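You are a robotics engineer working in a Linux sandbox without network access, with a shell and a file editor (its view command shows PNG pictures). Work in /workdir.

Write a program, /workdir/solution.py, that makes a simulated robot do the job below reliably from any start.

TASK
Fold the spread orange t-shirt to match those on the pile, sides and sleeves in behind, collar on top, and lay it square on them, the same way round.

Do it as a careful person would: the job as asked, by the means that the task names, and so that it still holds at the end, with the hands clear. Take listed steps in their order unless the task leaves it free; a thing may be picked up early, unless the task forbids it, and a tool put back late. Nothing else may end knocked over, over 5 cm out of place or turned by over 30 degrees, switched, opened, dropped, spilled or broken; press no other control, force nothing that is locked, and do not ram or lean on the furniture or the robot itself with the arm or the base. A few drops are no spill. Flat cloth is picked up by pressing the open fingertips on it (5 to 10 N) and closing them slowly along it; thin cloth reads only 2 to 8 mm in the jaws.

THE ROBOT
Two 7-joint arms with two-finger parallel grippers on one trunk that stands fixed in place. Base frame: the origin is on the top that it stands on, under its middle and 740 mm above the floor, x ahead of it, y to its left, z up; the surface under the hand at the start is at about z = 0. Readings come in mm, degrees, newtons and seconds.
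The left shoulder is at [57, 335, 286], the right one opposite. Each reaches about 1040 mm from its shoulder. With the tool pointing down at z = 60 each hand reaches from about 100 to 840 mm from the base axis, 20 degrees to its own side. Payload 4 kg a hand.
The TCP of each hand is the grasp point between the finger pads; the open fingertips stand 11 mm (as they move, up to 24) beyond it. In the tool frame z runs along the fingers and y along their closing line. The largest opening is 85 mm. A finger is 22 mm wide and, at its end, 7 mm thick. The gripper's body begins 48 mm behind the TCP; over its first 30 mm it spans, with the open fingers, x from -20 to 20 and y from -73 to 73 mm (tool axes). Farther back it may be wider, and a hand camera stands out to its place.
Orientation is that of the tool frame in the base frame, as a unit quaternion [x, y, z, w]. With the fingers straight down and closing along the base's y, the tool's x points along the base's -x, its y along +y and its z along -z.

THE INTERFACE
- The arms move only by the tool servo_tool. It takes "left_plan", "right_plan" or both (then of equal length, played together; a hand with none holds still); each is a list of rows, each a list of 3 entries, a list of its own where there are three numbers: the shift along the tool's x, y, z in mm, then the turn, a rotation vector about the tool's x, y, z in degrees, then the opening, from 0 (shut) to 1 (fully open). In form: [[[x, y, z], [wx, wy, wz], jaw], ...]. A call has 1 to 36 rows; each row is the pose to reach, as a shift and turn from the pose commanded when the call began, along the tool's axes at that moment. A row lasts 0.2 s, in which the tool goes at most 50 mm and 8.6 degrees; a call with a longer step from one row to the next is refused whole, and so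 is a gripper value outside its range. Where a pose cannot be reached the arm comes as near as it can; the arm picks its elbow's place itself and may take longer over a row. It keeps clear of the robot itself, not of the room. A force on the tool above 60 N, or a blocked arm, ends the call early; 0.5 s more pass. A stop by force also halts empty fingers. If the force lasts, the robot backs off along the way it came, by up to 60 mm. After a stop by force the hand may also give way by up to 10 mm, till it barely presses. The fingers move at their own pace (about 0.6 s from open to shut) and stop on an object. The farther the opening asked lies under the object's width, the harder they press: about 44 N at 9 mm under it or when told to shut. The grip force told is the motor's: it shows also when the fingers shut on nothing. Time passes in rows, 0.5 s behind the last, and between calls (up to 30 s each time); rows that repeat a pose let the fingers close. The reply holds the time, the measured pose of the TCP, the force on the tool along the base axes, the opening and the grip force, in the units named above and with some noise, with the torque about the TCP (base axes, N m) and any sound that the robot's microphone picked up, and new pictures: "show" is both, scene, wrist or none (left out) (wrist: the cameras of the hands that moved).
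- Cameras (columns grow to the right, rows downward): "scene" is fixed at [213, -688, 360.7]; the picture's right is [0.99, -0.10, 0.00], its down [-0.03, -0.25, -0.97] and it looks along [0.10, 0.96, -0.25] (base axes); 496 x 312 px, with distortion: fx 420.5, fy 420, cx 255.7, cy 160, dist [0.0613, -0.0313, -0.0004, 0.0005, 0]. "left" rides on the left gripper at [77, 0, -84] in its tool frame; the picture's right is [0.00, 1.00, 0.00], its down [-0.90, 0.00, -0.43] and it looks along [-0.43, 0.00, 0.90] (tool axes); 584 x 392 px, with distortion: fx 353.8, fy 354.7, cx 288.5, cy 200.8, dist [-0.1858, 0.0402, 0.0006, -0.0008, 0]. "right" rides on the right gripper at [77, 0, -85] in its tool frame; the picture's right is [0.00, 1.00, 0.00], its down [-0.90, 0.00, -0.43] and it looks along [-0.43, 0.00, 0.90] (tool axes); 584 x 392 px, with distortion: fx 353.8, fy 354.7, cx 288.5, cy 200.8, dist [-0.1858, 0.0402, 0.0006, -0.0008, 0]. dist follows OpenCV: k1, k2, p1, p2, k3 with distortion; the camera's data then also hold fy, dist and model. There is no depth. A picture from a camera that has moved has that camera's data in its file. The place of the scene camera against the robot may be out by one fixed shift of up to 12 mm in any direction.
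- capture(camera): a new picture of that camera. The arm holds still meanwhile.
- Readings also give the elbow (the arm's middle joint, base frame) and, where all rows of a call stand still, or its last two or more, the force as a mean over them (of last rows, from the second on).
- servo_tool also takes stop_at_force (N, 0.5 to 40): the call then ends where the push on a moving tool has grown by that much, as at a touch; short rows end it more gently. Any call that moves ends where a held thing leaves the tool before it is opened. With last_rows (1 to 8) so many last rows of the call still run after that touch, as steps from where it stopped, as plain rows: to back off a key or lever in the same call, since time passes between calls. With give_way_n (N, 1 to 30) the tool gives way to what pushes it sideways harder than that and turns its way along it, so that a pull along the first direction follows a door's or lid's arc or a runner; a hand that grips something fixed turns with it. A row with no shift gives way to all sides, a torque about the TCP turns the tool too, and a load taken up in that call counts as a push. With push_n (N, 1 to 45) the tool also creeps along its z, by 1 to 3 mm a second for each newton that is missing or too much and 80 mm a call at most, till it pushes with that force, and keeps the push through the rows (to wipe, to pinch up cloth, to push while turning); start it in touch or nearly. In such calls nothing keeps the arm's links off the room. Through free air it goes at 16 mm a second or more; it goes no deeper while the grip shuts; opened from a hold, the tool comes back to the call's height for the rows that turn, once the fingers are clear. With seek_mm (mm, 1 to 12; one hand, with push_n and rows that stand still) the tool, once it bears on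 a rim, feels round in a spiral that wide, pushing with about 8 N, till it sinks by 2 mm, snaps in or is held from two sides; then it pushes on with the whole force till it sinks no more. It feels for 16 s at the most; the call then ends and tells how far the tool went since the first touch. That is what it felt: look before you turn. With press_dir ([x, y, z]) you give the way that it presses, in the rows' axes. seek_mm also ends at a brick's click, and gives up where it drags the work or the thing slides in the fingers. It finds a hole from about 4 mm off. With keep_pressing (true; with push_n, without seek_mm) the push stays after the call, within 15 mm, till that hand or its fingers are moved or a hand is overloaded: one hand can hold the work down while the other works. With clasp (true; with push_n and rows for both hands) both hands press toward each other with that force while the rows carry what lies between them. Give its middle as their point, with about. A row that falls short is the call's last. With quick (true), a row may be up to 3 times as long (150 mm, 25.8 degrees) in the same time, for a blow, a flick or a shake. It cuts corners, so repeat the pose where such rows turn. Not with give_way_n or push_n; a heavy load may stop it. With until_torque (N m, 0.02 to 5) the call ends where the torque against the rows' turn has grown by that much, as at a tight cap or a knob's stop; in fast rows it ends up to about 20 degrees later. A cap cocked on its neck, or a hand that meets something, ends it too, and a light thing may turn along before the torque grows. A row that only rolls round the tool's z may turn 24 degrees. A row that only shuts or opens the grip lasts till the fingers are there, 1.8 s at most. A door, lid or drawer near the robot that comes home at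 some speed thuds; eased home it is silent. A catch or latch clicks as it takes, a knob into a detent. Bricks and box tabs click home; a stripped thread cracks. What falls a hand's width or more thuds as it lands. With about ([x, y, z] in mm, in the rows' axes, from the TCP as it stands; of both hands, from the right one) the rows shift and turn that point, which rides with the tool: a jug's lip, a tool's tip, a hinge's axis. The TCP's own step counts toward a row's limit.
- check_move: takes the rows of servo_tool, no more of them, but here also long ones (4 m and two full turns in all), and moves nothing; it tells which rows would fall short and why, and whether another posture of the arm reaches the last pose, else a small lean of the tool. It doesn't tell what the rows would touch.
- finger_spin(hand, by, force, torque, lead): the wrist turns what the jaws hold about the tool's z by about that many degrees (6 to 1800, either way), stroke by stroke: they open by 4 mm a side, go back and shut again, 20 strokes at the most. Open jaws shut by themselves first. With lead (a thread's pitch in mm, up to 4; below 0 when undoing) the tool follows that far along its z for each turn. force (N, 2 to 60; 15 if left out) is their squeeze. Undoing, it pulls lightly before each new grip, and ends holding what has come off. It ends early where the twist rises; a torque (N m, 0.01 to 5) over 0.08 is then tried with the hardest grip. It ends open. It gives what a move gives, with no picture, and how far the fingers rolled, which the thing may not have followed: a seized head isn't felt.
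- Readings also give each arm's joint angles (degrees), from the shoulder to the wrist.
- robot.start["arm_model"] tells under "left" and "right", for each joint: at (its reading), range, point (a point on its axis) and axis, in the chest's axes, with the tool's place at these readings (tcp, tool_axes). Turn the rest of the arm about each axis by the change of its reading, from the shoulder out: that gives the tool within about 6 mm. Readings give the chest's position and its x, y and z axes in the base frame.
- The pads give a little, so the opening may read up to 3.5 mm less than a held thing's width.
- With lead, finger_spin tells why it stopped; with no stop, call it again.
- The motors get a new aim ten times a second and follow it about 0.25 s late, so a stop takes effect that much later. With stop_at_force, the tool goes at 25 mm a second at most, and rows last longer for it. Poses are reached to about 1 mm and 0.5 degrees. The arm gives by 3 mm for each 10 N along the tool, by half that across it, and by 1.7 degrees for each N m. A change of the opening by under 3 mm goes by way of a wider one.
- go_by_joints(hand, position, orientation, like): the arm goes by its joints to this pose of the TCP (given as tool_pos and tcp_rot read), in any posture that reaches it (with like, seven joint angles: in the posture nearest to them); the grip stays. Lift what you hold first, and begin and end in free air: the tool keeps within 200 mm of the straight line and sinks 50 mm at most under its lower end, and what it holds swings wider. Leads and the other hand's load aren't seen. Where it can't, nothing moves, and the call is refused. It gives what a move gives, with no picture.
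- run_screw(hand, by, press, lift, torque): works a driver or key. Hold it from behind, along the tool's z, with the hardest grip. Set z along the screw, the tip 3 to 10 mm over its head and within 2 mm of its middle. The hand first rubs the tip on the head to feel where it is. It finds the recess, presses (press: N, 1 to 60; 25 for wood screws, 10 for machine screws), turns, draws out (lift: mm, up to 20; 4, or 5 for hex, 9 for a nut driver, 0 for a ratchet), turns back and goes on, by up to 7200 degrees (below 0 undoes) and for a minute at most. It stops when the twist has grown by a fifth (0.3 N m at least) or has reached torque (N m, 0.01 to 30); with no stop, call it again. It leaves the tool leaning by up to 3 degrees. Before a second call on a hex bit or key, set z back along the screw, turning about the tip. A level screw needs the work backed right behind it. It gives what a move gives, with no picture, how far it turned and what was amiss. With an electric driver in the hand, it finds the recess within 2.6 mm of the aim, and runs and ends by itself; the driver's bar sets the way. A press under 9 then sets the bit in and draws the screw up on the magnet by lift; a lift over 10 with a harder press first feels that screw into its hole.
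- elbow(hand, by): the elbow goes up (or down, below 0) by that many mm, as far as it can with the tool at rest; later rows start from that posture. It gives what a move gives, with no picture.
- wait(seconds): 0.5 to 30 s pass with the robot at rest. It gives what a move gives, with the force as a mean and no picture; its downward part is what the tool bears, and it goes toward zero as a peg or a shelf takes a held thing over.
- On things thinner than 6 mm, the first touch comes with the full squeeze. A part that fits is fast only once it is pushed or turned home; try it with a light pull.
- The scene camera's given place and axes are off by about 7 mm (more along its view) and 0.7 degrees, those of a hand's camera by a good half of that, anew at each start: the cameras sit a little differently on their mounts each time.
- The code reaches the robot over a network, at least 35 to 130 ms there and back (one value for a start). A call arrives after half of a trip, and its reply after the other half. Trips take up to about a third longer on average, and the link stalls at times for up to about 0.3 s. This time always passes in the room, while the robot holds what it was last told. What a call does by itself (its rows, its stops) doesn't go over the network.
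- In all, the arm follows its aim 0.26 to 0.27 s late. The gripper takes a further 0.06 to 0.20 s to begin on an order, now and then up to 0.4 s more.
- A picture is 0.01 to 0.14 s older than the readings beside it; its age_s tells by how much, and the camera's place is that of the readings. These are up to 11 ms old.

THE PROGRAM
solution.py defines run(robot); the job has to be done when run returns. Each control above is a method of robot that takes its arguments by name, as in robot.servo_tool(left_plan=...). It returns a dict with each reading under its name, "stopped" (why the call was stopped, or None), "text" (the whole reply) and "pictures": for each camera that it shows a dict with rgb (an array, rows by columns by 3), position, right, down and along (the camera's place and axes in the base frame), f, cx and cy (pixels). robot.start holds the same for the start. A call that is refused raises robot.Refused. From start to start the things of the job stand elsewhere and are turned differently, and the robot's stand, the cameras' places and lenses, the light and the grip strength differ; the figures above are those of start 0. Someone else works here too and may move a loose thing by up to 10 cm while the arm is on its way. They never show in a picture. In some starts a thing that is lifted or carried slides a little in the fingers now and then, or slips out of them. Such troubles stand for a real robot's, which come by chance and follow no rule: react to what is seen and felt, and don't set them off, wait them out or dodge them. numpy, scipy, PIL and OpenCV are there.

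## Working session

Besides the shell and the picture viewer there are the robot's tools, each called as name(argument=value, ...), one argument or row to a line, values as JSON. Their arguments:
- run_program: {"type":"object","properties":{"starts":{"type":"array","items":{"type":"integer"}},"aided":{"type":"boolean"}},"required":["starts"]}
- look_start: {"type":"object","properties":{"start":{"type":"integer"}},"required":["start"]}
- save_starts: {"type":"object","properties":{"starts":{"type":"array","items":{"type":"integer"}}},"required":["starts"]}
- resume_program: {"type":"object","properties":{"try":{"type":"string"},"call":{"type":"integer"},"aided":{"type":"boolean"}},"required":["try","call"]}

Start 0 reads:
t: 0.0
left_tool_pos: [469.0, 274.3, 314.8]
left_tcp_rot: [0.0, 1.0, 0.001, 0.0]
left_ft_force: [-0.2, -0.1, -0.1]
left_wrist_torque: [-0.01, 0.01, -0.03]
left_gripper_width: 85.4
left_finger_force: 0.1
left_joint angles: [-31.7, 24.1, -58.6, 86.7, 20.7, 80.9, 152.0]
left_elbow: [193.7, 424.6, 672.1]
right_tool_pos: [422.3, -182.2, 312.9]
right_tcp_rot: [0.0, 1.0, 0.001, 0.001]
right_ft_force: [-0.4, 0.2, 0.2]
right_wrist_torque: [0.0, -0.01, -0.01]
right_gripper_width: 85.2
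right_finger_force: 0.0
right_joint angles: [-13.2, 17.1, -46.7, 91.0, 12.6, 77.4, 145.0]
right_elbow: [175.6, -363.6, 688.0]
chest position: [-0.0, -0.0, 285.9]
chest axes: [[1.0, 0.0004, 0.0], [-0.0004, 1.0, 0.0], [0.0, 0.0, 1.0]]
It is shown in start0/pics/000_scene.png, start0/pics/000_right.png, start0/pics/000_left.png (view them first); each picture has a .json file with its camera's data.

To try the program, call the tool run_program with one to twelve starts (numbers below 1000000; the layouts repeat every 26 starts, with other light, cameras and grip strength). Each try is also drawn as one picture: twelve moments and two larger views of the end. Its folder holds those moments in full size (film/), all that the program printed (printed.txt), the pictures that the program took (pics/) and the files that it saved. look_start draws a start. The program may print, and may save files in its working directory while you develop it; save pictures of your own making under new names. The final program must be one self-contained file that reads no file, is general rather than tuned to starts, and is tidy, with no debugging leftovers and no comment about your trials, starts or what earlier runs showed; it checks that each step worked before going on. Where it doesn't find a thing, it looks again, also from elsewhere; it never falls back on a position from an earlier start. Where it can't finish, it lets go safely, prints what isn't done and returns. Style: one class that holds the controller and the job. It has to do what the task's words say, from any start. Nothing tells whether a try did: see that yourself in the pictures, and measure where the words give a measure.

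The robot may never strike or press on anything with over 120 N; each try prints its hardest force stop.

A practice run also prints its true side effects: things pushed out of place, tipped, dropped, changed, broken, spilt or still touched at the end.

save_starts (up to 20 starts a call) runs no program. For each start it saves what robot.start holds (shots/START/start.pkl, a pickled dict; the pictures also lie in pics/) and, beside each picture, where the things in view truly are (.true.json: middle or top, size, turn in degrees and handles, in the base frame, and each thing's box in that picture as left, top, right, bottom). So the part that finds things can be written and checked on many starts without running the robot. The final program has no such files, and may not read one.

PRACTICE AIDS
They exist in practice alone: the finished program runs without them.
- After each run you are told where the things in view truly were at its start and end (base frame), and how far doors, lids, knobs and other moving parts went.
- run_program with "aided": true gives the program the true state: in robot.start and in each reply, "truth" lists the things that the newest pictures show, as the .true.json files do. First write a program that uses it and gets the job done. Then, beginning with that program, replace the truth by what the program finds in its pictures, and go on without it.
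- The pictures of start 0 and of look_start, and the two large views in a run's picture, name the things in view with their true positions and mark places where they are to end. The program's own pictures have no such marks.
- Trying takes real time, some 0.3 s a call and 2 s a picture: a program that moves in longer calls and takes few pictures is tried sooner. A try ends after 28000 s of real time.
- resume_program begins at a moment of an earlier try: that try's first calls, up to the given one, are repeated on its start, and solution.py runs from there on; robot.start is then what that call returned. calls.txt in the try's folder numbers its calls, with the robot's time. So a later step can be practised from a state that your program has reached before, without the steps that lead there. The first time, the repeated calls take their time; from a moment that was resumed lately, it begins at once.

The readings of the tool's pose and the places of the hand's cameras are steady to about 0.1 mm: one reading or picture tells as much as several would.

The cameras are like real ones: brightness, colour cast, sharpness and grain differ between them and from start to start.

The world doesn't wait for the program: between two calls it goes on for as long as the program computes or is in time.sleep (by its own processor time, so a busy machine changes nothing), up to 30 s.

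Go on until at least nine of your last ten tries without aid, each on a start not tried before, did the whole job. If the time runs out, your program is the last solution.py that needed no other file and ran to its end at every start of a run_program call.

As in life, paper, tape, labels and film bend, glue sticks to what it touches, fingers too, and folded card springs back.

```bash
cd /workdir; ls -laR . | head -50; cat start0/pics/*.json; nproc; free -g; python3 -c "import cv2, numpy, scipy; print(cv2.__version__, numpy.__version__, scipy.__version__)"
```

```text
.:
total 16
drwxr-xr-x  4 agent agent 4096 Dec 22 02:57 .
drwxr-xr-x 22 root  root  4096 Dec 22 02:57 ..
drwxr-xr-x  2 agent agent 4096 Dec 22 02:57 pics
drwxr-xr-x  3 agent agent 4096 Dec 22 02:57 start0

./pics:
total 8
drwxr-xr-x 2 agent agent 4096 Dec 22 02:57 .
drwxr-xr-x 4 agent agent 4096 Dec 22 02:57 ..

./start0:
total 12
drwxr-xr-x 3 agent agent 4096 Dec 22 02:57 .
drwxr-xr-x 4 agent agent 4096 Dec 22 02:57 ..
drwxr-xr-x 2 agent agent 4096 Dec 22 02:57 pics

./start0/pics:
total 736
drwxr-xr-x 2 agent agent   4096 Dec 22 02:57 .
drwxr-xr-x 3 agent agent   4096 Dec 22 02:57 ..
-rw-r--r-- 1 agent agent    270 Jan  1  1970 000_left.json
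-rw-r--r-- 1 agent agent 270781 Jan  1  1970 000_left.png
-rw-r--r-- 1 agent agent    272 Jan  1  1970 000_right.json
-rw-r--r-- 1 agent agent 265422 Jan  1  1970 000_right.png
-rw-r--r-- 1 agent agent    275 Jan  1  1970 000_scene.json
-rw-r--r-- 1 agent agent 188800 Jan  1  1970 000_scene.png
{"position": [391.6, 275.3, 399.8], "right": [0.0003, 1.0, 0.0018], "down": [0.9028, -0.0011, 0.4301], "along": [0.4301, 0.0015, -0.9028], "f": 353.8, "cx": 288.5, "cy": 200.8, "fy": 354.7, "dist": [-0.1858, 0.0402, 0.0006, -0.0008, 0], "model": "radial", "age_s": 0.03}{"position": [344.9, -181.4, 398.3], "right": [0.0007, 1.0, 0.0012], "down": [0.9024, -0.0011, 0.4309], "along": [0.4309, 0.0009, -0.9024], "f": 353.8, "cx": 288.5, "cy": 200.8, "fy": 354.7, "dist": [-0.1858, 0.0402, 0.0006, -0.0008, 0], "model": "radial", "age_s": 0.043}{"position": [213.0, -688.0, 360.7], "right": [0.9948, -0.1023, 0.0], "down": [-0.0254, -0.2469, -0.9687], "along": [0.0991, 0.9636, -0.2482], "f": 420.5, "cx": 255.7, "cy": 160.0, "fy": 420.0, "dist": [0.0613, -0.0313, -0.0004, 0.0005, 0], "model": "radial", "age_s": 0.021}2
               total        used        free      shared  buff/cache   available
Mem:               3           0           3           0           0           3
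Swap:              0           0           0
4.12.0 2.3.5 1.16.1
```

View /workdir/start0/pics/000_scene.png

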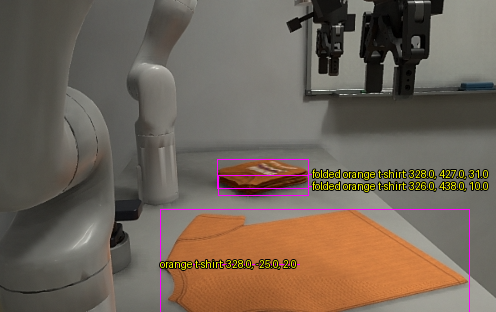

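View /workdir/start0/pics/000_right.png

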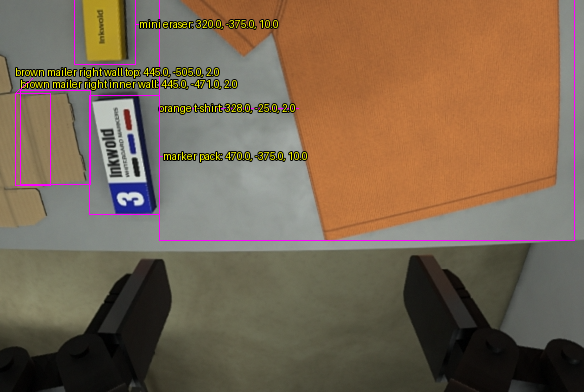

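View /workdir/start0/pics/000_left.png

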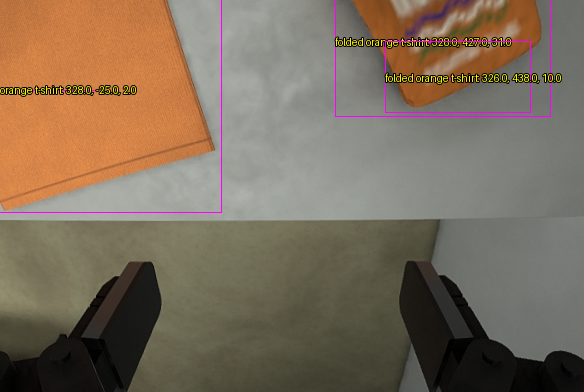

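save_starts(
  starts=[0,1,2,3,4,5,6,7,8,9,10,11,12],
)

```text
shots/0: start.pkl, pics/000_scene.true.json, pics/000_right.true.json, pics/000_left.true.json
shots/1: start.pkl, pics/000_scene.true.json, pics/000_right.true.json, pics/000_left.true.json
shots/2: start.pkl, pics/000_scene.true.json, pics/000_right.true.json, pics/000_left.true.json
shots/3: start.pkl, pics/000_scene.true.json, pics/000_right.true.json, pics/000_left.true.json
shots/4: start.pkl, pics/000_scene.true.json, pics/000_right.true.json, pics/000_left.true.json
shots/5: start.pkl, pics/000_scene.true.json, pics/000_right.true.json, pics/000_left.true.json
shots/6: start.pkl, pics/000_scene.true.json, pics/000_right.true.json, pics/000_left.true.json
shots/7: start.pkl, pics/000_scene.true.json, pics/000_right.true.json, pics/000_left.true.json
shots/8: start.pkl, pics/000_scene.true.json, pics/000_right.true.json, pics/000_left.true.json
shots/9: start.pkl, pics/000_scene.true.json, pics/000_right.true.json, pics/000_left.true.json
shots/10: start.pkl, pics/000_scene.true.json, pics/000_right.true.json, pics/000_left.true.json
shots/11: start.pkl, pics/000_scene.true.json, pics/000_right.true.json, pics/000_left.true.json
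shots/12: start.pkl, pics/000_scene.true.json, pics/000_right.true.json, pics/000_left.true.json
```

look_start(
  start=1,
)

```text
t: 0.0
left_tool_pos: [511.4, 183.7, 248.5]
left_tcp_rot: [-0.001, 1.0, 0.0, 0.0]
left_ft_force: [0.6, 0.4, 0.0]
left_wrist_torque: [-0.02, -0.02, 0.01]
left_gripper_width: 85.1
left_finger_force: 0.1
left_joint angles: [-12.0, 33.9, -50.4, 83.7, 26.5, 74.8, 139.5]
left_elbow: [281.8, 384.7, 638.6]
right_tool_pos: [493.1, -228.8, 305.6]
right_tcp_rot: [0.0, 1.0, 0.0, 0.0]
right_ft_force: [-0.5, -0.3, -0.5]
right_wrist_torque: [-0.01, 0.01, 0.0]
right_gripper_width: 85.3
right_finger_force: 0.0
right_joint angles: [-22.4, 29.1, -57.6, 82.2, 24.5, 82.0, 144.8]
right_elbow: [241.9, -415.7, 656.2]
chest position: [-0.1, 0.1, 285.8]
chest axes: [[1.0, 0.0004, 0.0], [-0.0004, 1.0, 0.0], [0.0, 0.0, 1.0]]
pictures: runs/002_start1/pics/000_scene.png, runs/002_start1/pics/000_right.png, runs/002_start1/pics/000_left.png
```

```bash
cd /workdir; ls shots/0 shots/0/pics; cat shots/0/pics/000_scene.true.json; echo; cat shots/0/pics/000_right.true.json; echo; python3 -c "
import pickle
d=pickle.load(open('shots/0/start.pkl','rb'))
for k,v in d.items():
    if k=='pictures':
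        for c,p in v.items(): print(c,{a:(b if a!='rgb' else b.shape) for a,b in p.items()})
    else: print(k,repr(v))
"
```

```text
shots/0:
pics
start.pkl

shots/0/pics:
000_left.json
000_left.png
000_left.true.json
000_right.json
000_right.png
000_right.true.json
000_scene.json
000_scene.png
000_scene.true.json
{"time_s": 0.0, "things": [{"name": "orange t-shirt", "centre": [328.0, -25.0, 2.0], "corners": [[157.0, 193.0, 3.0], [276.0, -298.0, 3.0], [592.0, -132.0, 2.0], [514.0, 191.0, 2.0]], "top_z": 8.0, "box": [160, 209, 469, 322]}, {"name": "folded orange t-shirt", "centre": [328.0, 427.0, 31.0], "size": [189.0, 229.0, 21.0], "yaw": 120.0, "tilt": 0, "foot_top_z": [21.0, 42.0], "box": [217, 159, 308, 188]}, {"name": "marker pack", "centre": [470.0, -375.0, 10.0], "size": [142.0, 50.0, 19.0], "yaw": -180.0, "tilt": 0, "foot_top_z": [0.0, 19.0]}, {"name": "folded orange t-shirt", "centre": [326.0, 438.0, 10.0], "size": [189.0, 229.0, 21.0], "yaw": 118.0, "tilt": 0, "foot_top_z": [-2.0, 22.0], "box": [218, 175, 308, 195]}, {"name": "mini eraser", "centre": [320.0, -375.0, 10.0], "size": [72.0, 42.0, 20.0], "yaw": 176.0, "tilt": 0, "foot_top_z": [0.0, 20.0]}, {"name": "brown mailer right inner wall", "centre": [445.0, -471.0, 2.0], "handles": [[445.0, -447.0, 2.0]], "moves": "turns", "axis": [1.0, 0.0, 0.0], "pivot": [445.0, -502.0, 2.0], "now": 0.0, "shut_open": [90.0, 0.0]}, {"name": "brown mailer right wall top", "centre": [445.0, -505.0, 2.0], "moves": "turns", "axis": [1.0, 0.0, 0.0], "pivot": [445.0, -509.0, 2.0], "now": 0.0, "shut_open": [90.0, 0.0]}]}
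{"time_s": 0.0, "things": [{"name": "orange t-shirt", "centre": [328.0, -25.0, 2.0], "corners": [[157.0, 193.0, 3.0], [276.0, -298.0, 3.0], [592.0, -132.0, 2.0], [514.0, 191.0, 2.0]], "top_z": 8.0, "box": [159, -25, 574, 240]}, {"name": "folded orange t-shirt", "centre": [328.0, 427.0, 31.0], "size": [189.0, 229.0, 21.0], "yaw": 120.0, "tilt": 0, "foot_top_z": [21.0, 42.0]}, {"name": "marker pack", "centre": [470.0, -375.0, 10.0], "size": [142.0, 50.0, 19.0], "yaw": -180.0, "tilt": 0, "foot_top_z": [0.0, 19.0], "box": [89, 95, 159, 214]}, {"name": "folded orange t-shirt", "centre": [326.0, 438.0, 10.0], "size": [189.0, 229.0, 21.0], "yaw": 118.0, "tilt": 0, "foot_top_z": [-2.0, 22.0]}, {"name": "mini eraser", "centre": [320.0, -375.0, 10.0], "size": [72.0, 42.0, 20.0], "yaw": 176.0, "tilt": 0, "foot_top_z": [0.0, 20.0], "box": [74, -13, 135, 64]}, {"name": "brown mailer right inner wall", "centre": [445.0, -471.0, 2.0], "handles": [[445.0, -447.0, 2.0]], "moves": "turns", "axis": [1.0, 0.0, 0.0], "pivot": [445.0, -502.0, 2.0], "now": 0.0, "shut_open": [90.0, 0.0], "box": [20, 90, 90, 184]}, {"name": "brown mailer right wall top", "centre": [445.0, -505.0, 2.0], "moves": "turns", "axis": [1.0, 0.0, 0.0], "pivot": [445.0, -509.0, 2.0], "now": 0.0, "shut_open": [90.0, 0.0], "box": [15, 93, 50, 185]}]}
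stopped None
text 't: 0.0\nleft_tool_pos: [469.0, 274.3, 314.8]\nleft_tcp_rot: [0.0, 1.0, 0.001, 0.0]\nleft_ft_force: [-0.2, -0.1, -0.1]\nleft_wrist_torque: [-0.01, 0.01, -0.03]\nleft_gripper_width: 85.4\nleft_finger_force: 0.1\nleft_joint angles: [-31.7, 24.1, -58.6, 86.7, 20.7, 80.9, 152.0]\nleft_elbow: [193.7, 424.6, 672.1]\nright_tool_pos: [422.3, -182.2, 312.9]\nright_tcp_rot: [0.0, 1.0, 0.001, 0.001]\nright_ft_force: [-0.4, 0.2, 0.2]\nright_wrist_torque: [0.0, -0.01, -0.01]\nright_gripper_width: 85.2\nright_finger_force: 0.0\nright_joint angles: [-13.2, 17.1, -46.7, 91.0, 12.6, 77.4, 145.0]\nright_elbow: [175.6, -363.6, 688.0]\nchest position: [-0.0, -0.0, 285.9]\nchest axes: [[1.0, 0.0004, 0.0], [-0.0004, 1.0, 0.0], [0.0, 0.0, 1.0]]'
t 0.0
left_tool_pos [469.0, 274.3, 314.8]
left_tcp_rot [0.0, 1.0, 0.001, 0.0]
left_ft_force [-0.2, -0.1, -0.1]
left_wrist_torque [-0.01, 0.01, -0.03]
left_gripper_width 85.4
left_finger_force 0.1
left_joint angles [-31.7, 24.1, -58.6, 86.7, 20.7, 80.9, 152.0]
left_elbow [193.7, 424.6, 672.1]
right_tool_pos [422.3, -182.2, 312.9]
right_tcp_rot [0.0, 1.0, 0.001, 0.001]
right_ft_force [-0.4, 0.2, 0.2]
right_wrist_torque [0.0, -0.01, -0.01]
right_gripper_width 85.2
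right_finger_force 0.0
right_joint angles [-13.2, 17.1, -46.7, 91.0, 12.6, 77.4, 145.0]
right_elbow [175.6, -363.6, 688.0]
chest position [-0.0, -0.0, 285.9]
chest axes [[1.0, 0.0004, 0.0], [-0.0004, 1.0, 0.0], [0.0, 0.0, 1.0]]
scene {'position': array([ 213. , -688. ,  360.7]), 'right': array([ 0.9948, -0.1023,  0.    ]), 'down': array([-0.0254, -0.2469, -0.9687]), 'along': array([ 0.0991,  0.9636, -0.2482]), 'f': 420.5, 'cx': 255.7, 'cy': 160.0, 'fy': 420.0, 'dist': array([ 0.0613, -0.0313, -0.0004,  0.0005,  0.    ]), 'model': 'radial', 'age_s': 0.021, 'rgb': (312, 496, 3)}
right {'position': array([ 344.9, -181.4,  398.3]), 'right': array([7.0e-04, 1.0e+00, 1.2e-03]), 'down': array([ 0.9024, -0.0011,  0.4309]), 'along': array([ 4.309e-01,  9.000e-04, -9.024e-01]), 'f': 353.8, 'cx': 288.5, 'cy': 200.8, 'fy': 354.7, 'dist': array([-0.1858,  0.0402,  0.0006, -0.0008,  0.    ]), 'model': 'radial', 'age_s': 0.043, 'rgb': (392, 584, 3)}
left {'position': array([391.6, 275.3, 399.8]), 'right': array([3.0e-04, 1.0e+00, 1.8e-03]), 'down': array([ 0.9028, -0.0011,  0.4301]), 'along': array([ 0.4301,  0.0015, -0.9028]), 'f': 353.8, 'cx': 288.5, 'cy': 200.8, 'fy': 354.7, 'dist': array([-0.1858,  0.0402,  0.0006, -0.0008,  0.    ]), 'model': 'radial', 'age_s': 0.03, 'rgb': (392, 584, 3)}
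arm_model {'left': {'at': [-31.7, 24.11, -58.55, 86.66, 20.74, 80.85, 152.04], 'range': [[-175.0, 175.0], [-126.0, 126.0], [-175.0, 175.0], [2.0, 145.0], [-175.0, 175.0], [-117.0, 117.0], [-175.0, 175.0]], 'point': [[60.0, 330.0, -128.3], [57.2, 334.6, 0.0], [126.9, 385.2, 192.1], [197.6, 424.9, 386.3], [376.9, 323.1, 355.3], [469.2, 274.0, 338.4], [469.1, 274.0, 170.9]], 'axis': [[0.0, 0.0, -1.0], [-0.5255, 0.8508, 0.0], [0.3475, 0.2146, 0.9128], [0.3883, 0.8531, -0.3484], [0.8723, -0.4622, -0.1595], [0.4684, 0.8835, 0.0013], [0.0001, 0.0014, -1.0]], 'slides': [False, False, False, False, False, False, False], 'tcp': [469.2, 274.3, 28.9], 'tool_axes': [[-1.0, -0.0004, -0.0001], [-0.0004, 1.0, 0.0014], [0.0001, 0.0014, -1.0]]}, 'right': {'at': [-13.18, 17.07, -46.72, 90.97, 12.63, 77.36, 144.96], 'range': [[-175.0, 175.0], [-126.0, 126.0], [-175.0, 175.0], [2.0, 145.0], [-175.0, 175.0], [-117.0, 117.0], [-175.0, 175.0]], 'point': [[60.0, -330.0, -128.3], [58.8, -335.2, 0.0], [117.4, -355.5, 201.2], [174.2, -364.3, 403.6], [337.5, -242.2, 359.7], [422.0, -182.7, 336.7], [422.1, -182.4, 169.2]], 'axis': [[0.0, 0.0, 1.0], [0.228, 0.9737, 0.0], [-0.2857, 0.0669, -0.956], [-0.5213, 0.8262, 0.2136], [-0.7991, -0.5605, 0.2174], [-0.5742, 0.8187, 0.0002], [-0.0011, -0.001, 1.0]], 'slides': [False, False, False, False, False, False, False], 'tcp': [422.3, -182.3, 27.2], 'tool_axes': [[-1.0, 0.0001, -0.0011], [0.0001, 1.0, 0.001], [0.0011, 0.001, -1.0]]}}
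```

```bash
cd /workdir; mkdir -p tmp; cat > tmp/mont.py <<'E'
import sys
from PIL import Image, ImageDraw
starts=[int(a) for a in sys.argv[2:]]
W=496+584*2
im=Image.new('RGB',(W,392*len(starts)))
for i,s in enumerate(starts):
    x=0
    for c in ['scene','right','left']:
        p=Image.open(f'shots/{s}/pics/000_{c}.png'); im.paste(p,(x,392*i)); x+=p.width
    ImageDraw.Draw(im).text((5,392*i+330),str(s))
im.save(sys.argv[1])
E
python3 tmp/mont.py tmp/m1.png 1 2 3 4; python3 tmp/mont.py tmp/m2.png 5 6 7 8;  python3 tmp/mont.py tmp/m3.png 9 10 11 12
```

```text
(no output)
```

View /workdir/tmp/m1.png

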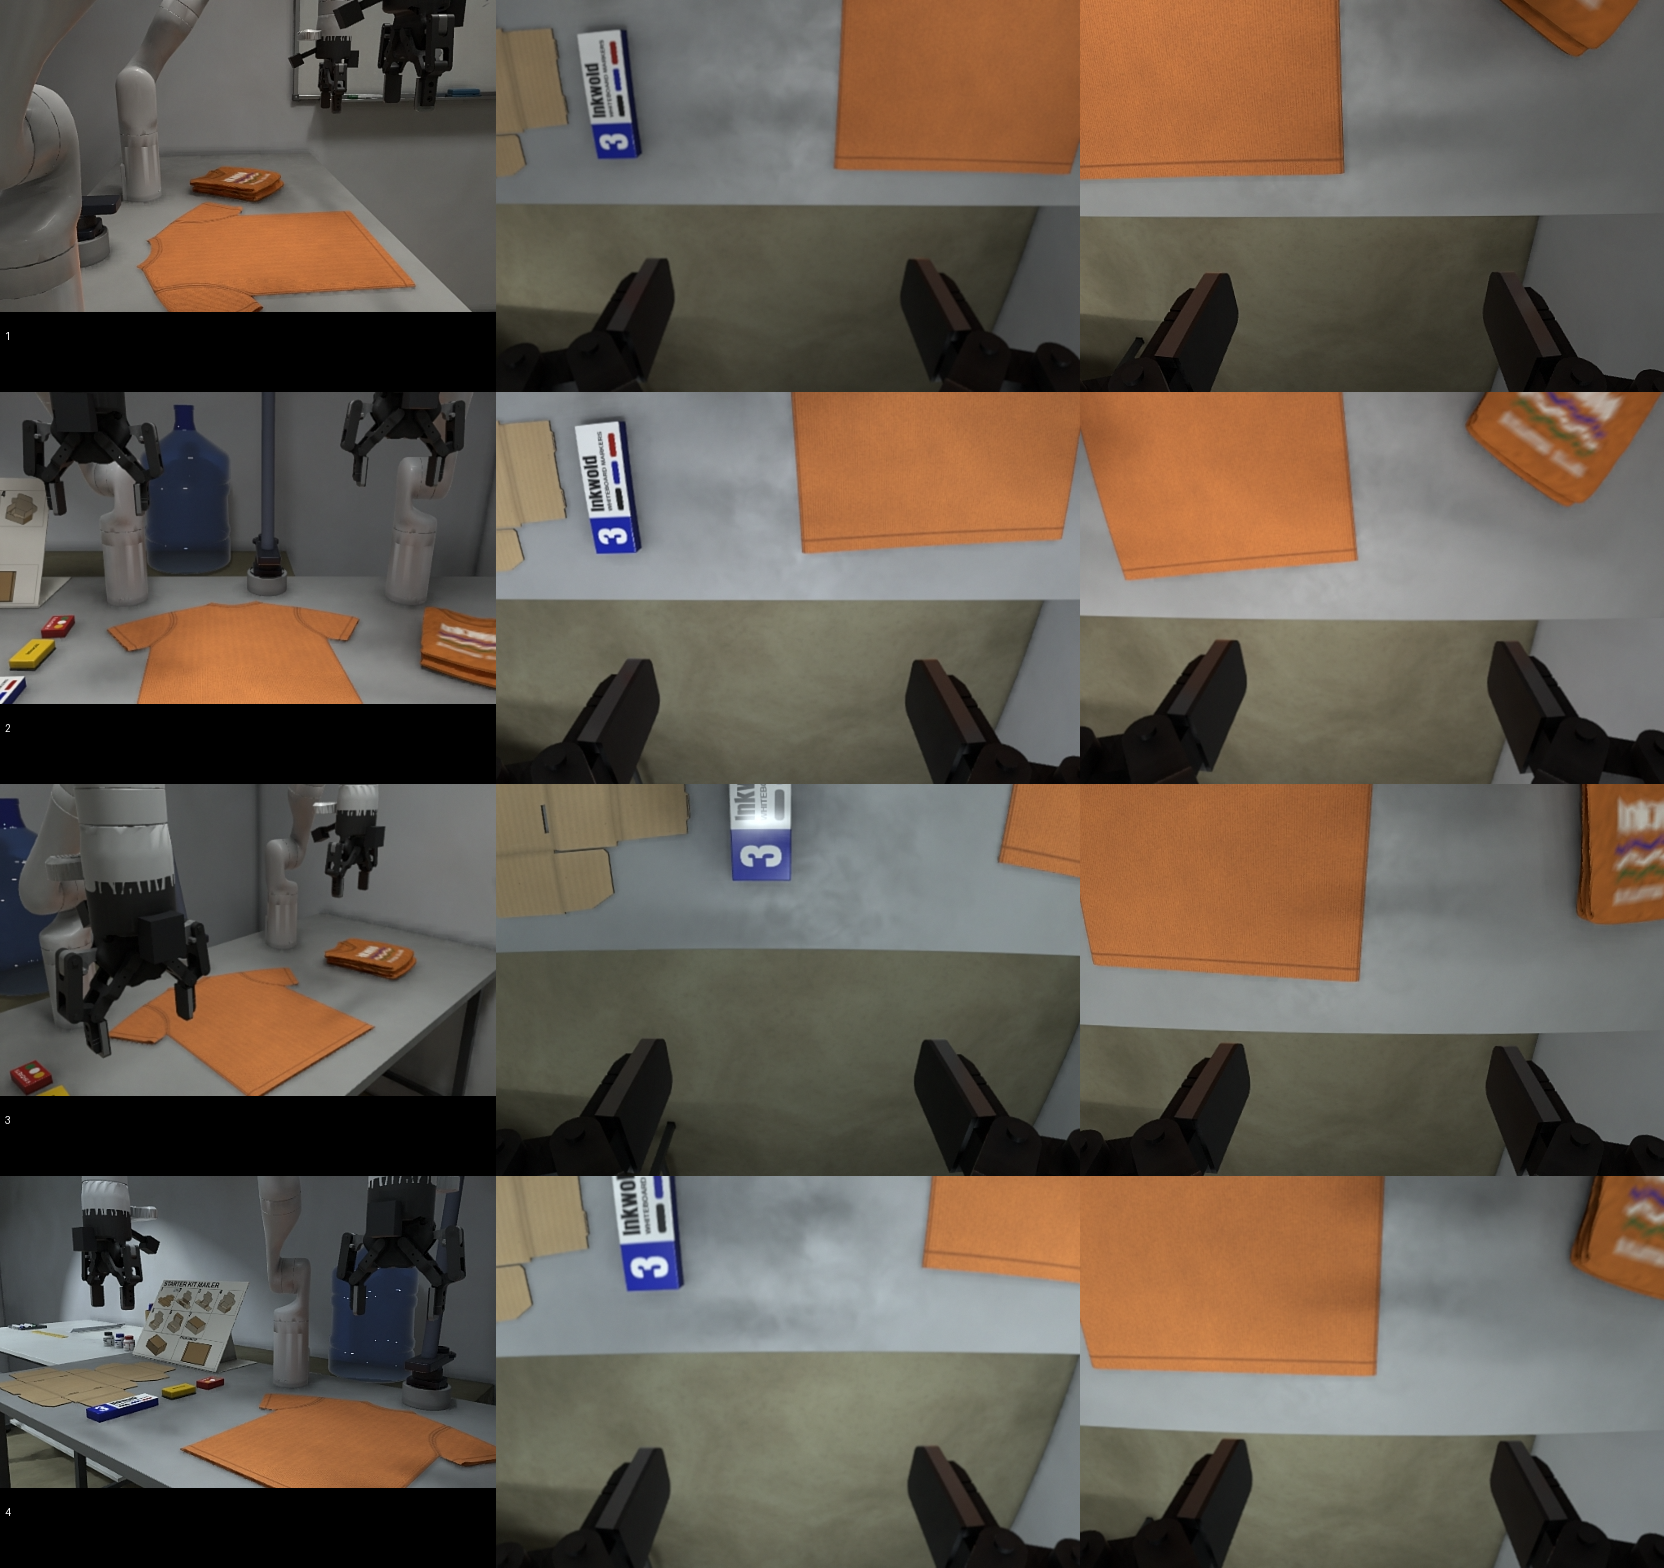

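View /workdir/tmp/m2.png

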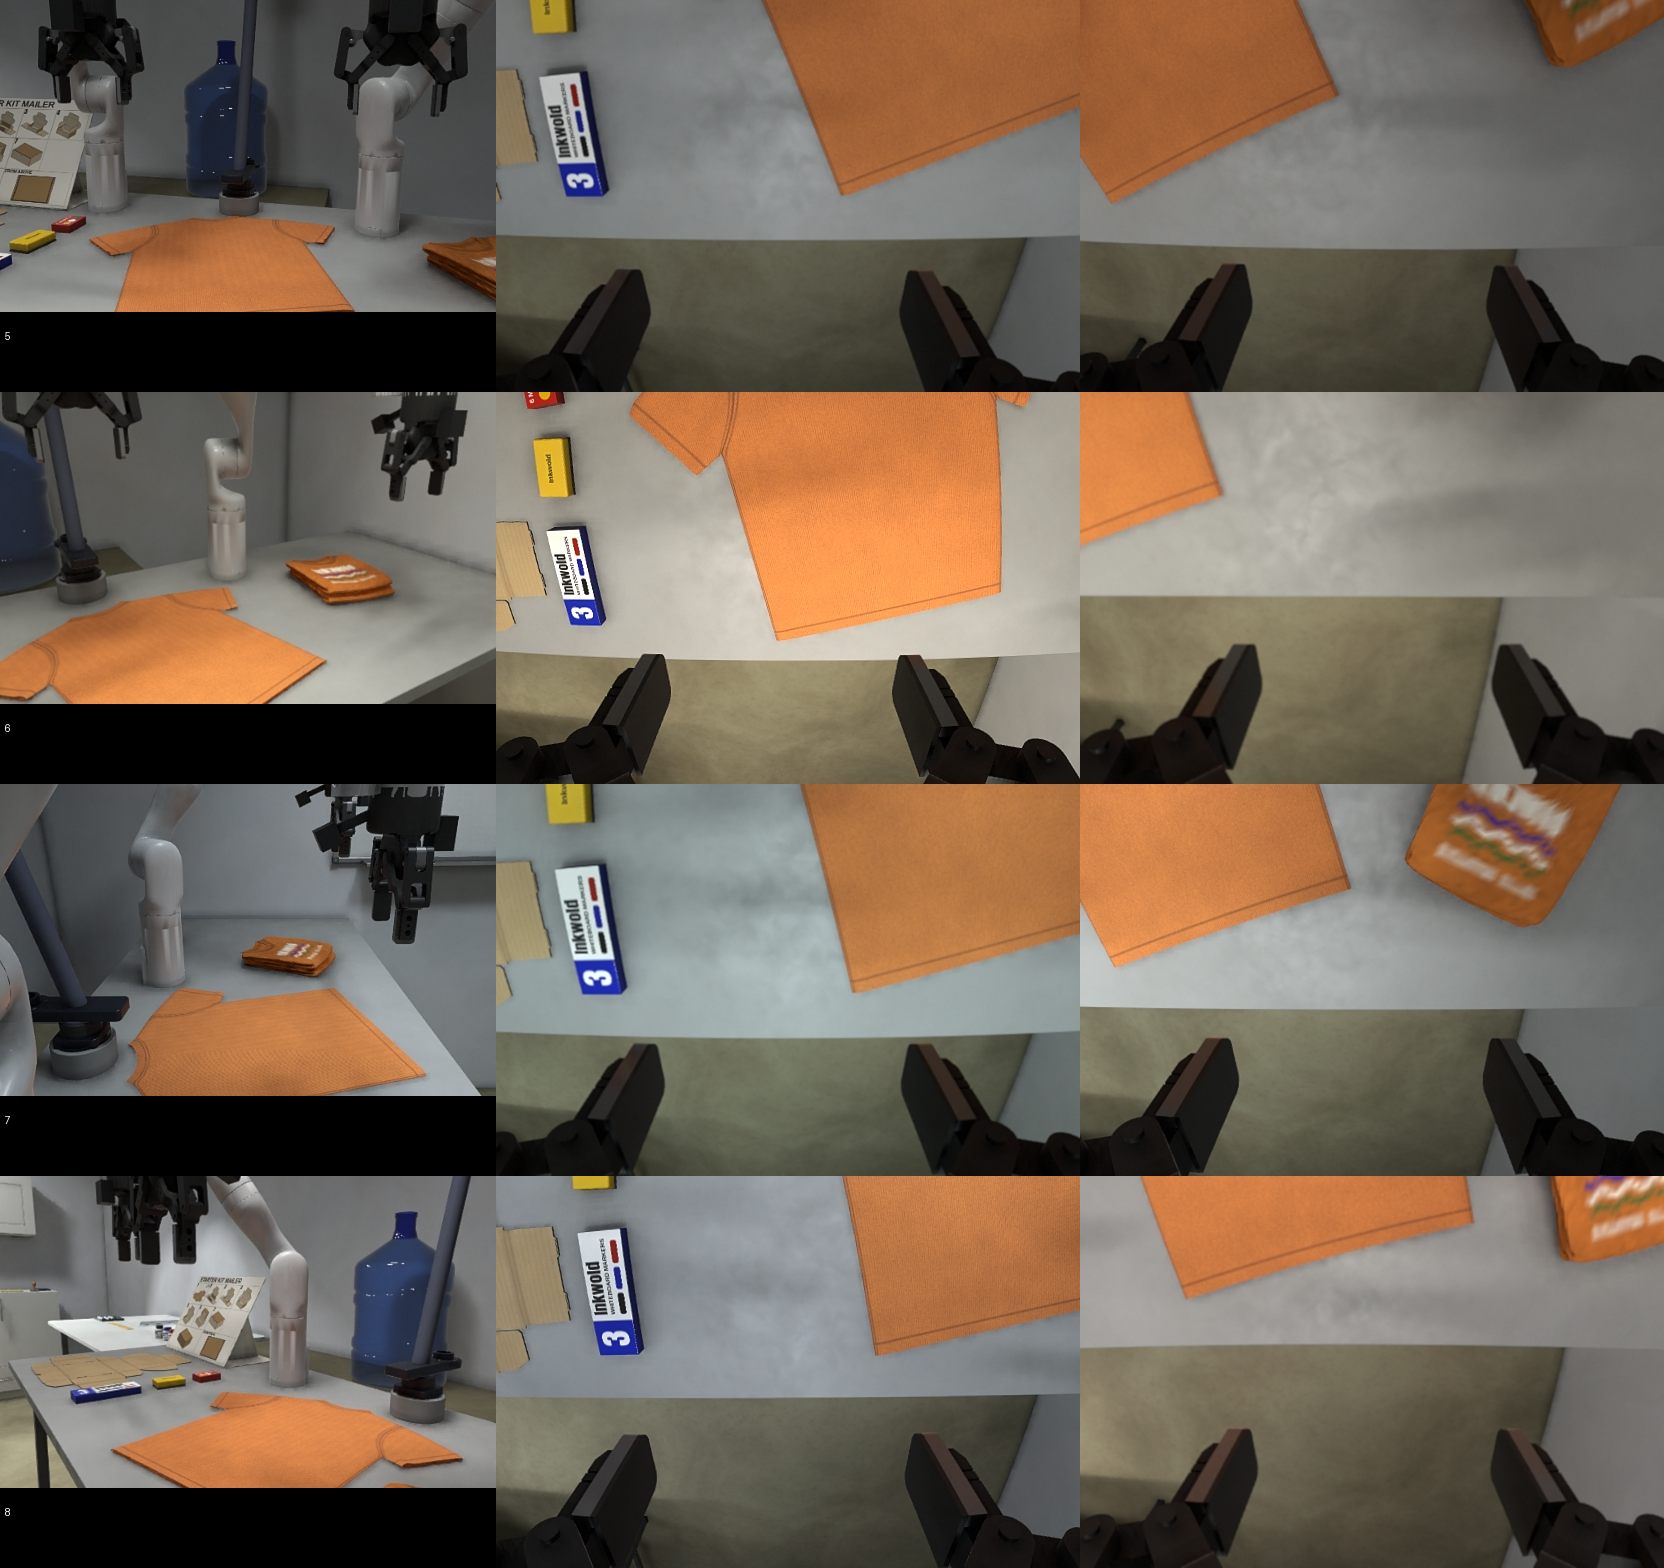

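```bash
cd /workdir; cat > tmp/tab.py <<'E'
import json,glob,pickle,numpy as np,os
for s in sorted(int(x) for x in os.listdir('shots')):
    seen={}
    for c in ['scene','right','left']:
        for t in json.load(open(f'shots/{s}/pics/000_{c}.true.json'))['things']:
            seen[(t['name'],tuple(t['centre']))]=t
    d=pickle.load(open(f'shots/{s}/start.pkl','rb'))
    print('---',s,'scene',d['pictures']['scene']['position'], 'f',d['pictures']['left']['f'],d['pictures']['left']['rgb'].shape, d['arm_model']['left']['point'][0],d['arm_model']['right']['point'][0], d['chest position'])
    for k,t in seen.items():
        if 'shirt' in t['name']:
            t.pop('box',None); print('  ',t)
        elif 'mailer' not in t['name']: print('      ',t['name'],t['centre'])
E
python3 tmp/tab.py
```

```text
--- 0 scene [ 213.  -688.   360.7] f 353.8 (392, 584, 3) [60.0, 330.0, -128.3] [60.0, -330.0, -128.3] [-0.0, -0.0, 285.9]
   {'name': 'orange t-shirt', 'centre': [328.0, -25.0, 2.0], 'corners': [[157.0, 193.0, 3.0], [276.0, -298.0, 3.0], [592.0, -132.0, 2.0], [514.0, 191.0, 2.0]], 'top_z': 8.0}
   {'name': 'folded orange t-shirt', 'centre': [328.0, 427.0, 31.0], 'size': [189.0, 229.0, 21.0], 'yaw': 120.0, 'tilt': 0, 'foot_top_z': [21.0, 42.0]}
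       marker pack [470.0, -375.0, 10.0]
   {'name': 'folded orange t-shirt', 'centre': [326.0, 438.0, 10.0], 'size': [189.0, 229.0, 21.0], 'yaw': 118.0, 'tilt': 0, 'foot_top_z': [-2.0, 22.0]}
       mini eraser [320.0, -375.0, 10.0]
--- 1 scene [ 255.2 -739.6  364.4] f 353.8 (392, 584, 3) [60.0, 330.0, -128.3] [60.0, -330.0, -128.3] [-0.1, 0.1, 285.8]
   {'name': 'orange t-shirt', 'centre': [328.0, -4.0, 2.0], 'corners': [[213.0, 248.0, 3.0], [214.0, -256.0, 3.0], [560.0, -170.0, 2.0], [559.0, 163.0, 2.0]], 'top_z': 9.0}
   {'name': 'folded orange t-shirt', 'centre': [301.0, 366.0, 31.0], 'size': [189.0, 229.0, 21.0], 'yaw': 59.0, 'tilt': 0, 'foot_top_z': [21.0, 42.0]}
       marker pack [470.0, -425.0, 10.0]
   {'name': 'folded orange t-shirt', 'centre': [308.0, 368.0, 10.0], 'size': [189.0, 229.0, 21.0], 'yaw': 56.0, 'tilt': 0, 'foot_top_z': [-2.0, 22.0]}
       mini eraser [320.0, -425.0, 10.0]
--- 2 scene [984.8 -81.7 399.9] f 353.8 (392, 584, 3) [60.0, 330.0, -128.3] [60.0, -330.0, -128.3] [-0.1, 0.0, 285.8]
   {'name': 'orange t-shirt', 'centre': [304.0, -64.0, 2.0], 'corners': [[170.0, 178.0, 3.0], [209.0, -325.0, 3.0], [548.0, -212.0, 2.0], [522.0, 120.0, 2.0]], 'top_z': 8.0}
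       marker pack [470.0, -425.0, 10.0]
       mini eraser [320.0, -425.0, 10.0]
   {'name': 'folded orange t-shirt', 'centre': [305.0, 359.0, 31.0], 'size': [189.0, 229.0, 21.0], 'yaw': 62.0, 'tilt': 0, 'foot_top_z': [21.0, 42.0]}
   {'name': 'folded orange t-shirt', 'centre': [312.0, 361.0, 10.0], 'size': [189.0, 229.0, 21.0], 'yaw': 59.0, 'tilt': 0, 'foot_top_z': [-2.0, 22.0]}
       magnet pack [215.0, -425.0, 9.0]
--- 3 scene [ 908.1 -647.4  461.7] f 353.8 (392, 584, 3) [60.0, 330.0, -128.3] [60.0, -330.0, -128.3] [-0.1, -0.2, 285.6]
   {'name': 'orange t-shirt', 'centre': [297.0, -73.0, 2.0], 'corners': [[167.0, -318.0, 3.0], [518.0, -254.0, 2.0], [538.0, 79.0, 2.0], [198.0, 185.0, 3.0]], 'top_z': 9.0}
       marker pack [470.0, -475.0, 10.0]
       mini eraser [320.0, -475.0, 10.0]
   {'name': 'folded orange t-shirt', 'centre': [338.0, 378.0, 31.0], 'size': [189.0, 229.0, 21.0], 'yaw': 100.0, 'tilt': 0, 'foot_top_z': [21.0, 42.0]}
   {'name': 'folded orange t-shirt', 'centre': [336.0, 380.0, 10.0], 'size': [189.0, 229.0, 21.0], 'yaw': 97.0, 'tilt': 0, 'foot_top_z': [-2.0, 22.0]}
       magnet pack [215.0, -475.0, 9.0]
--- 4 scene [947.6 294.8 296.6] f 353.8 (392, 584, 3) [60.0, 330.0, -128.3] [60.0, -330.0, -128.3] [0.1, 0.2, 286.0]
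   {'name': 'orange t-shirt', 'centre': [296.0, -57.0, 2.0], 'corners': [[186.0, 198.0, 3.0], [176.0, -307.0, 3.0], [524.0, -228.0, 2.0], [531.0, 105.0, 2.0]], 'top_z': 8.0}
       marker pack [470.0, -475.0, 10.0]
       mini eraser [320.0, -475.0, 10.0]
   {'name': 'folded orange t-shirt', 'centre': [311.0, 382.0, 31.0], 'size': [189.0, 229.0, 21.0], 'yaw': 83.0, 'tilt': 0, 'foot_top_z': [21.0, 42.0]}
   {'name': 'folded orange t-shirt', 'centre': [314.0, 397.0, 10.0], 'size': [189.0, 229.0, 21.0], 'yaw': 80.0, 'tilt': 0, 'foot_top_z': [-2.0, 22.0]}
       magnet pack [215.0, -475.0, 9.0]
--- 5 scene [967.4 256.  327.8] f 353.8 (392, 584, 3) [60.0, 330.0, -128.3] [60.0, -330.0, -128.3] [-0.2, -0.1, 285.8]
   {'name': 'orange t-shirt', 'centre': [269.0, 43.0, 2.0], 'corners': [[66.0, 231.0, 3.0], [261.0, -234.0, 3.0], [547.0, -21.0, 2.0], [418.0, 286.0, 2.0]], 'top_z': 9.0}
       marker pack [470.0, -325.0, 10.0]
   {'name': 'folded orange t-shirt', 'centre': [248.0, 521.0, 31.0], 'size': [189.0, 229.0, 21.0], 'yaw': 123.0, 'tilt': 0, 'foot_top_z': [21.0, 42.0]}
       mini eraser [320.0, -325.0, 10.0]
   {'name': 'folded orange t-shirt', 'centre': [245.0, 532.0, 10.0], 'size': [189.0, 229.0, 21.0], 'yaw': 120.0, 'tilt': 0, 'foot_top_z': [-2.0, 22.0]}
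       magnet pack [215.0, -325.0, 9.0]
--- 6 scene [ 933.1 -151.6  399.7] f 353.8 (392, 584, 3) [60.0, 330.0, -128.3] [60.0, -330.0, -128.3] [-0.2, 0.1, 285.7]
   {'name': 'orange t-shirt', 'centre': [307.0, 58.0, 2.0], 'corners': [[136.0, 277.0, 3.0], [255.0, -214.0, 3.0], [571.0, -48.0, 2.0], [493.0, 275.0, 2.0]], 'top_z': 8.0}
   {'name': 'folded orange t-shirt', 'centre': [247.0, 517.0, 31.0], 'size': [189.0, 229.0, 21.0], 'yaw': 80.0, 'tilt': 0, 'foot_top_z': [21.0, 42.0]}
   {'name': 'folded orange t-shirt', 'centre': [250.0, 529.0, 10.0], 'size': [189.0, 229.0, 21.0], 'yaw': 77.0, 'tilt': 0, 'foot_top_z': [-2.0, 22.0]}
       mini eraser [320.0, -325.0, 10.0]
       marker pack [470.0, -325.0, 10.0]
--- 7 scene [ 296.8 -606.3  420.8] f 353.8 (392, 584, 3) [60.0, 330.0, -128.3] [60.0, -330.0, -128.3] [-0.2, -0.0, 285.7]
   {'name': 'orange t-shirt', 'centre': [278.0, 56.0, 2.0], 'corners': [[98.0, 267.0, 3.0], [238.0, -218.0, 3.0], [547.0, -39.0, 2.0], [454.0, 281.0, 2.0]], 'top_z': 8.0}
   {'name': 'folded orange t-shirt', 'centre': [357.0, 452.0, 31.0], 'size': [189.0, 229.0, 21.0], 'yaw': 67.0, 'tilt': 0, 'foot_top_z': [21.0, 42.0]}
       marker pack [470.0, -325.0, 10.0]
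   {'name': 'folded orange t-shirt', 'centre': [363.0, 454.0, 10.0], 'size': [189.0, 229.0, 21.0], 'yaw': 65.0, 'tilt': 0, 'foot_top_z': [-2.0, 22.0]}
       mini eraser [320.0, -325.0, 10.0]
--- 8 scene [728.1 479.8 290.3] f 353.8 (392, 584, 3) [60.0, 330.0, -128.3] [60.0, -330.0, -128.3] [-0.1, -0.1, 285.8]
   {'name': 'orange t-shirt', 'centre': [286.0, -64.0, 2.0], 'corners': [[114.0, 153.0, 3.0], [235.0, -337.0, 3.0], [551.0, -170.0, 2.0], [471.0, 153.0, 2.0]], 'top_z': 9.0}
       marker pack [470.0, -475.0, 10.0]
       mini eraser [320.0, -475.0, 10.0]
   {'name': 'folded orange t-shirt', 'centre': [378.0, 298.0, 31.0], 'size': [189.0, 229.0, 21.0], 'yaw': 109.0, 'tilt': 0, 'foot_top_z': [21.0, 42.0]}
   {'name': 'folded orange t-shirt', 'centre': [375.0, 303.0, 10.0], 'size': [189.0, 229.0, 21.0], 'yaw': 106.0, 'tilt': 0, 'foot_top_z': [-2.0, 22.0]}
       magnet pack [215.0, -475.0, 9.0]
--- 9 scene [ 943.9 -161.9  457. ] f 353.8 (392, 584, 3) [60.0, 330.0, -128.3] [60.0, -330.0, -128.3] [-0.1, 0.0, 285.7]
   {'name': 'orange t-shirt', 'centre': [284.0, 35.0, 2.0], 'corners': [[112.0, 252.0, 3.0], [235.0, -236.0, 2.0], [548.0, -72.0, 2.0], [469.0, 251.0, 2.0]], 'top_z': 10.0}
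       marker pack [470.0, -375.0, 10.0]
   {'name': 'folded orange t-shirt', 'centre': [383.0, 459.0, 31.0], 'size': [189.0, 229.0, 21.0], 'yaw': 123.0, 'tilt': 0, 'foot_top_z': [21.0, 42.0]}
       mini eraser [320.0, -375.0, 10.0]
   {'name': 'folded orange t-shirt', 'centre': [381.0, 470.0, 10.0], 'size': [189.0, 229.0, 21.0], 'yaw': 121.0, 'tilt': 0, 'foot_top_z': [-2.0, 22.0]}
       magnet pack [215.0, -375.0, 9.0]
--- 10 scene [ 287.  -614.6  285.7] f 353.8 (392, 584, 3) [60.0, 330.0, -128.3] [60.0, -330.0, -128.3] [0.1, -0.1, 285.8]
   {'name': 'orange t-shirt', 'centre': [269.0, 36.0, 2.0], 'corners': [[148.0, 286.0, 3.0], [160.0, -219.0, 3.0], [504.0, -125.0, 2.0], [497.0, 208.0, 2.0]], 'top_z': 8.0}
       marker pack [470.0, -325.0, 10.0]
       mini eraser [320.0, -325.0, 10.0]
   {'name': 'folded orange t-shirt', 'centre': [236.0, 510.0, 31.0], 'size': [189.0, 229.0, 21.0], 'yaw': 77.0, 'tilt': 0, 'foot_top_z': [21.0, 42.0]}
   {'name': 'folded orange t-shirt', 'centre': [240.0, 520.0, 10.0], 'size': [189.0, 229.0, 21.0], 'yaw': 74.0, 'tilt': 0, 'foot_top_z': [-2.0, 22.0]}
--- 11 scene [ 896.5 -379.8  470.2] f 353.8 (392, 584, 3) [60.0, 330.0, -128.3] [60.0, -330.0, -128.3] [-0.0, 0.1, 285.9]
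   {'name': 'orange t-shirt', 'centre': [307.0, -64.0, 2.0], 'corners': [[169.0, 177.0, 3.0], [217.0, -326.0, 3.0], [553.0, -207.0, 2.0], [521.0, 125.0, 2.0]], 'top_z': 10.0}
   {'name': 'folded orange t-shirt', 'centre': [291.0, 332.0, 31.0], 'size': [189.0, 229.0, 21.0], 'yaw': 102.0, 'tilt': 0, 'foot_top_z': [21.0, 42.0]}
       marker pack [470.0, -425.0, 10.0]
   {'name': 'folded orange t-shirt', 'centre': [289.0, 334.0, 10.0], 'size': [189.0, 229.0, 21.0], 'yaw': 99.0, 'tilt': 0, 'foot_top_z': [-2.0, 22.0]}
       mini eraser [320.0, -425.0, 10.0]
       magnet pack [215.0, -425.0, 9.0]
--- 12 scene [ 745.8 -632.1  334.9] f 353.8 (392, 584, 3) [60.0, 330.0, -128.3] [60.0, -330.0, -128.3] [0.1, -0.0, 285.8]
   {'name': 'orange t-shirt', 'centre': [285.0, -53.0, 2.0], 'corners': [[131.0, 178.0, 3.0], [213.0, -320.0, 3.0], [540.0, -180.0, 2.0], [487.0, 149.0, 2.0]], 'top_z': 8.0}
       marker pack [470.0, -425.0, 10.0]
       mini eraser [320.0, -425.0, 10.0]
   {'name': 'folded orange t-shirt', 'centre': [271.0, 394.0, 31.0], 'size': [189.0, 229.0, 21.0], 'yaw': 101.0, 'tilt': 0, 'foot_top_z': [21.0, 42.0]}
   {'name': 'folded orange t-shirt', 'centre': [268.0, 396.0, 10.0], 'size': [189.0, 229.0, 21.0], 'yaw': 98.0, 'tilt': 0, 'foot_top_z': [-2.0, 22.0]}
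```

```bash
cd /workdir; mkdir -p dev; cat > dev/base.py <<'E'
import time, pickle
import numpy as np
import cv2
from scipy.spatial.transform import Rotation as Rot, Slerp

HANDS = ("left", "right")
DOWN = np.array([[-1., 0, 0], [0, 1, 0], [0, 0, -1]])


def rz(a):
    return Rot.from_euler("z", a, degrees=True).as_matrix()


def tool(yaw=0., pitch=0., roll=0.):
    return rz(yaw) @ DOWN @ Rot.from_euler("YX", [pitch, roll], degrees=True).as_matrix()


class Base:
    def __init__(self, robot):
        self.robot = robot
        self.r = robot.start
        self.jaw = {h: float(np.clip(self.r[h + "_gripper_width"] / 85., 0, 1)) for h in HANDS}
        self.n = 0
        self.t0 = time.time()

    def pos(self, h):
        return np.array(self.r[h + "_tool_pos"], float)

    def rot(self, h):
        return Rot.from_quat(self.r[h + "_tcp_rot"]).as_matrix()

    def log(self, tag=""):
        r = self.r
        print(f"[{tag}] t={r['t']} real={time.time()-self.t0:.0f} stop={r['stopped']}")
        for h in HANDS:
            print("   ", h, r[h + "_tool_pos"], "F", r[h + "_ft_force"], "w", r[h + "_gripper_width"], "gf", r[h + "_finger_force"], r[h + "_joint angles"])

    def keep(self, tag):
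        for c, p in self.r["pictures"].items():
            pickle.dump(p, open(f"p_{tag}_{c}.pkl", "wb"))

    def snap(self, cam, tag):
        r = self.robot.capture(camera=cam)
        p = r["pictures"][cam]
        pickle.dump(p, open(f"p_{tag}_{cam}.pkl", "wb"))
        if "truth" in r:
            print([t for t in r["truth"] if "shirt" in t["name"]])
        return p

    def move(self, paths, step=40., turn=8., show=None, **kw):
        """paths: hand -> list of (p, R, jaw); None keeps the value"""
        cur = {h: (self.pos(h), self.rot(h), self.jaw[h]) for h in paths}
        base = dict(cur)
        rows = {h: [] for h in paths}
        for i in range(len(next(iter(paths.values())))):
            nxt, n = {}, 1
            for h in paths:
                w = paths[h][i]
                nxt[h] = tuple(cur[h][k] if w[k] is None else w[k] for k in range(3))
                d = np.linalg.norm(np.asarray(nxt[h][0]) - cur[h][0])
                a = np.degrees(Rot.from_matrix(cur[h][1].T @ nxt[h][1]).magnitude())
                n = max(n, int(np.ceil(d / step - 1e-6)), int(np.ceil(a / turn - 1e-6)), w[3] if len(w) > 3 else 1)
            for h in paths:
                rv = Rot.from_matrix(cur[h][1].T @ nxt[h][1]).as_rotvec()
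                for k in range(1, n + 1):
                    s = k / n
                    rows[h].append((cur[h][0] + s * (np.asarray(nxt[h][0], float) - cur[h][0]), cur[h][1] @ Rot.from_rotvec(rv * s).as_matrix(), cur[h][2] + s * (nxt[h][2] - cur[h][2])))
                cur[h] = (np.asarray(nxt[h][0], float), nxt[h][1], nxt[h][2])
        total = len(next(iter(rows.values())))
        i = 0
        while i < total:
            n = min(36, total - i)
            for h in paths:
                for k in range(n):
                    if np.degrees(Rot.from_matrix(base[h][1].T @ rows[h][i + k][1]).magnitude()) > 165:
                        n = k
                        break
            args = {}
            for h in paths:
                p0, R0 = base[h][:2]
                args[h + "_plan"] = [[(R0.T @ (p - p0)).tolist(), Rot.from_matrix(R0.T @ R).as_rotvec(degrees=True).tolist(), float(np.clip(j, 0, 1))] for p, R, j in rows[h][i:i + n]]
                base[h] = rows[h][i + n - 1]
                self.jaw[h] = base[h][2]
            i += n
            if show and i >= total:
                args["show"] = show
            self.r = self.robot.servo_tool(**args, **kw)
            if self.r["stopped"]:
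                break
        return self.r
E
cat > dev/e1.py <<'E'

def run(robot):
    b = Base(robot)
    b.log("start")
    b.move({"left": [([330, 330, 430], tool(0, 0), 1)], "right": [([300, -60, 450], tool(0, 15), 1)]}, show="both")
    b.log("a"); b.keep("a"); print(b.r["text"])
    b.move({"left": [([300, 420, 250], tool(0, 15), 1)], "right": [([250, -30, 450], tool(0, 25), 1)]}, show="wrist")
    b.log("b"); b.keep("b")
    b.move({"left": [([330, 430, 130], tool(0, 0), 1)]}, show="wrist")
    b.log("c"); b.keep("c")
    b.move({"left": [([330, 430, 200], tool(90, 0), 1)], "right": [([300, -250, 400], tool(0, 0), 1)]})
    b.move({"left": [([330, 300, 70], tool(90, -35), 1)]}, show="wrist")
    b.log("d"); b.keep("d")
    b.move({"left": [([430, 400, 200], tool(90, 0), 1), ([480, 500, 80], tool(200, -30), 1)]}, show="wrist")
    b.log("e"); b.keep("e")
E
cat dev/base.py dev/e1.py > solution.py; python3 -c "
exec(open('dev/base.py').read())
print(tool(0,25)@[-0.43,0,0.9], tool(0,25)[:,2])"
```

```text
[ 0.00935591  0.         -0.99740286] [-0.42261826  0.         -0.90630779]
```

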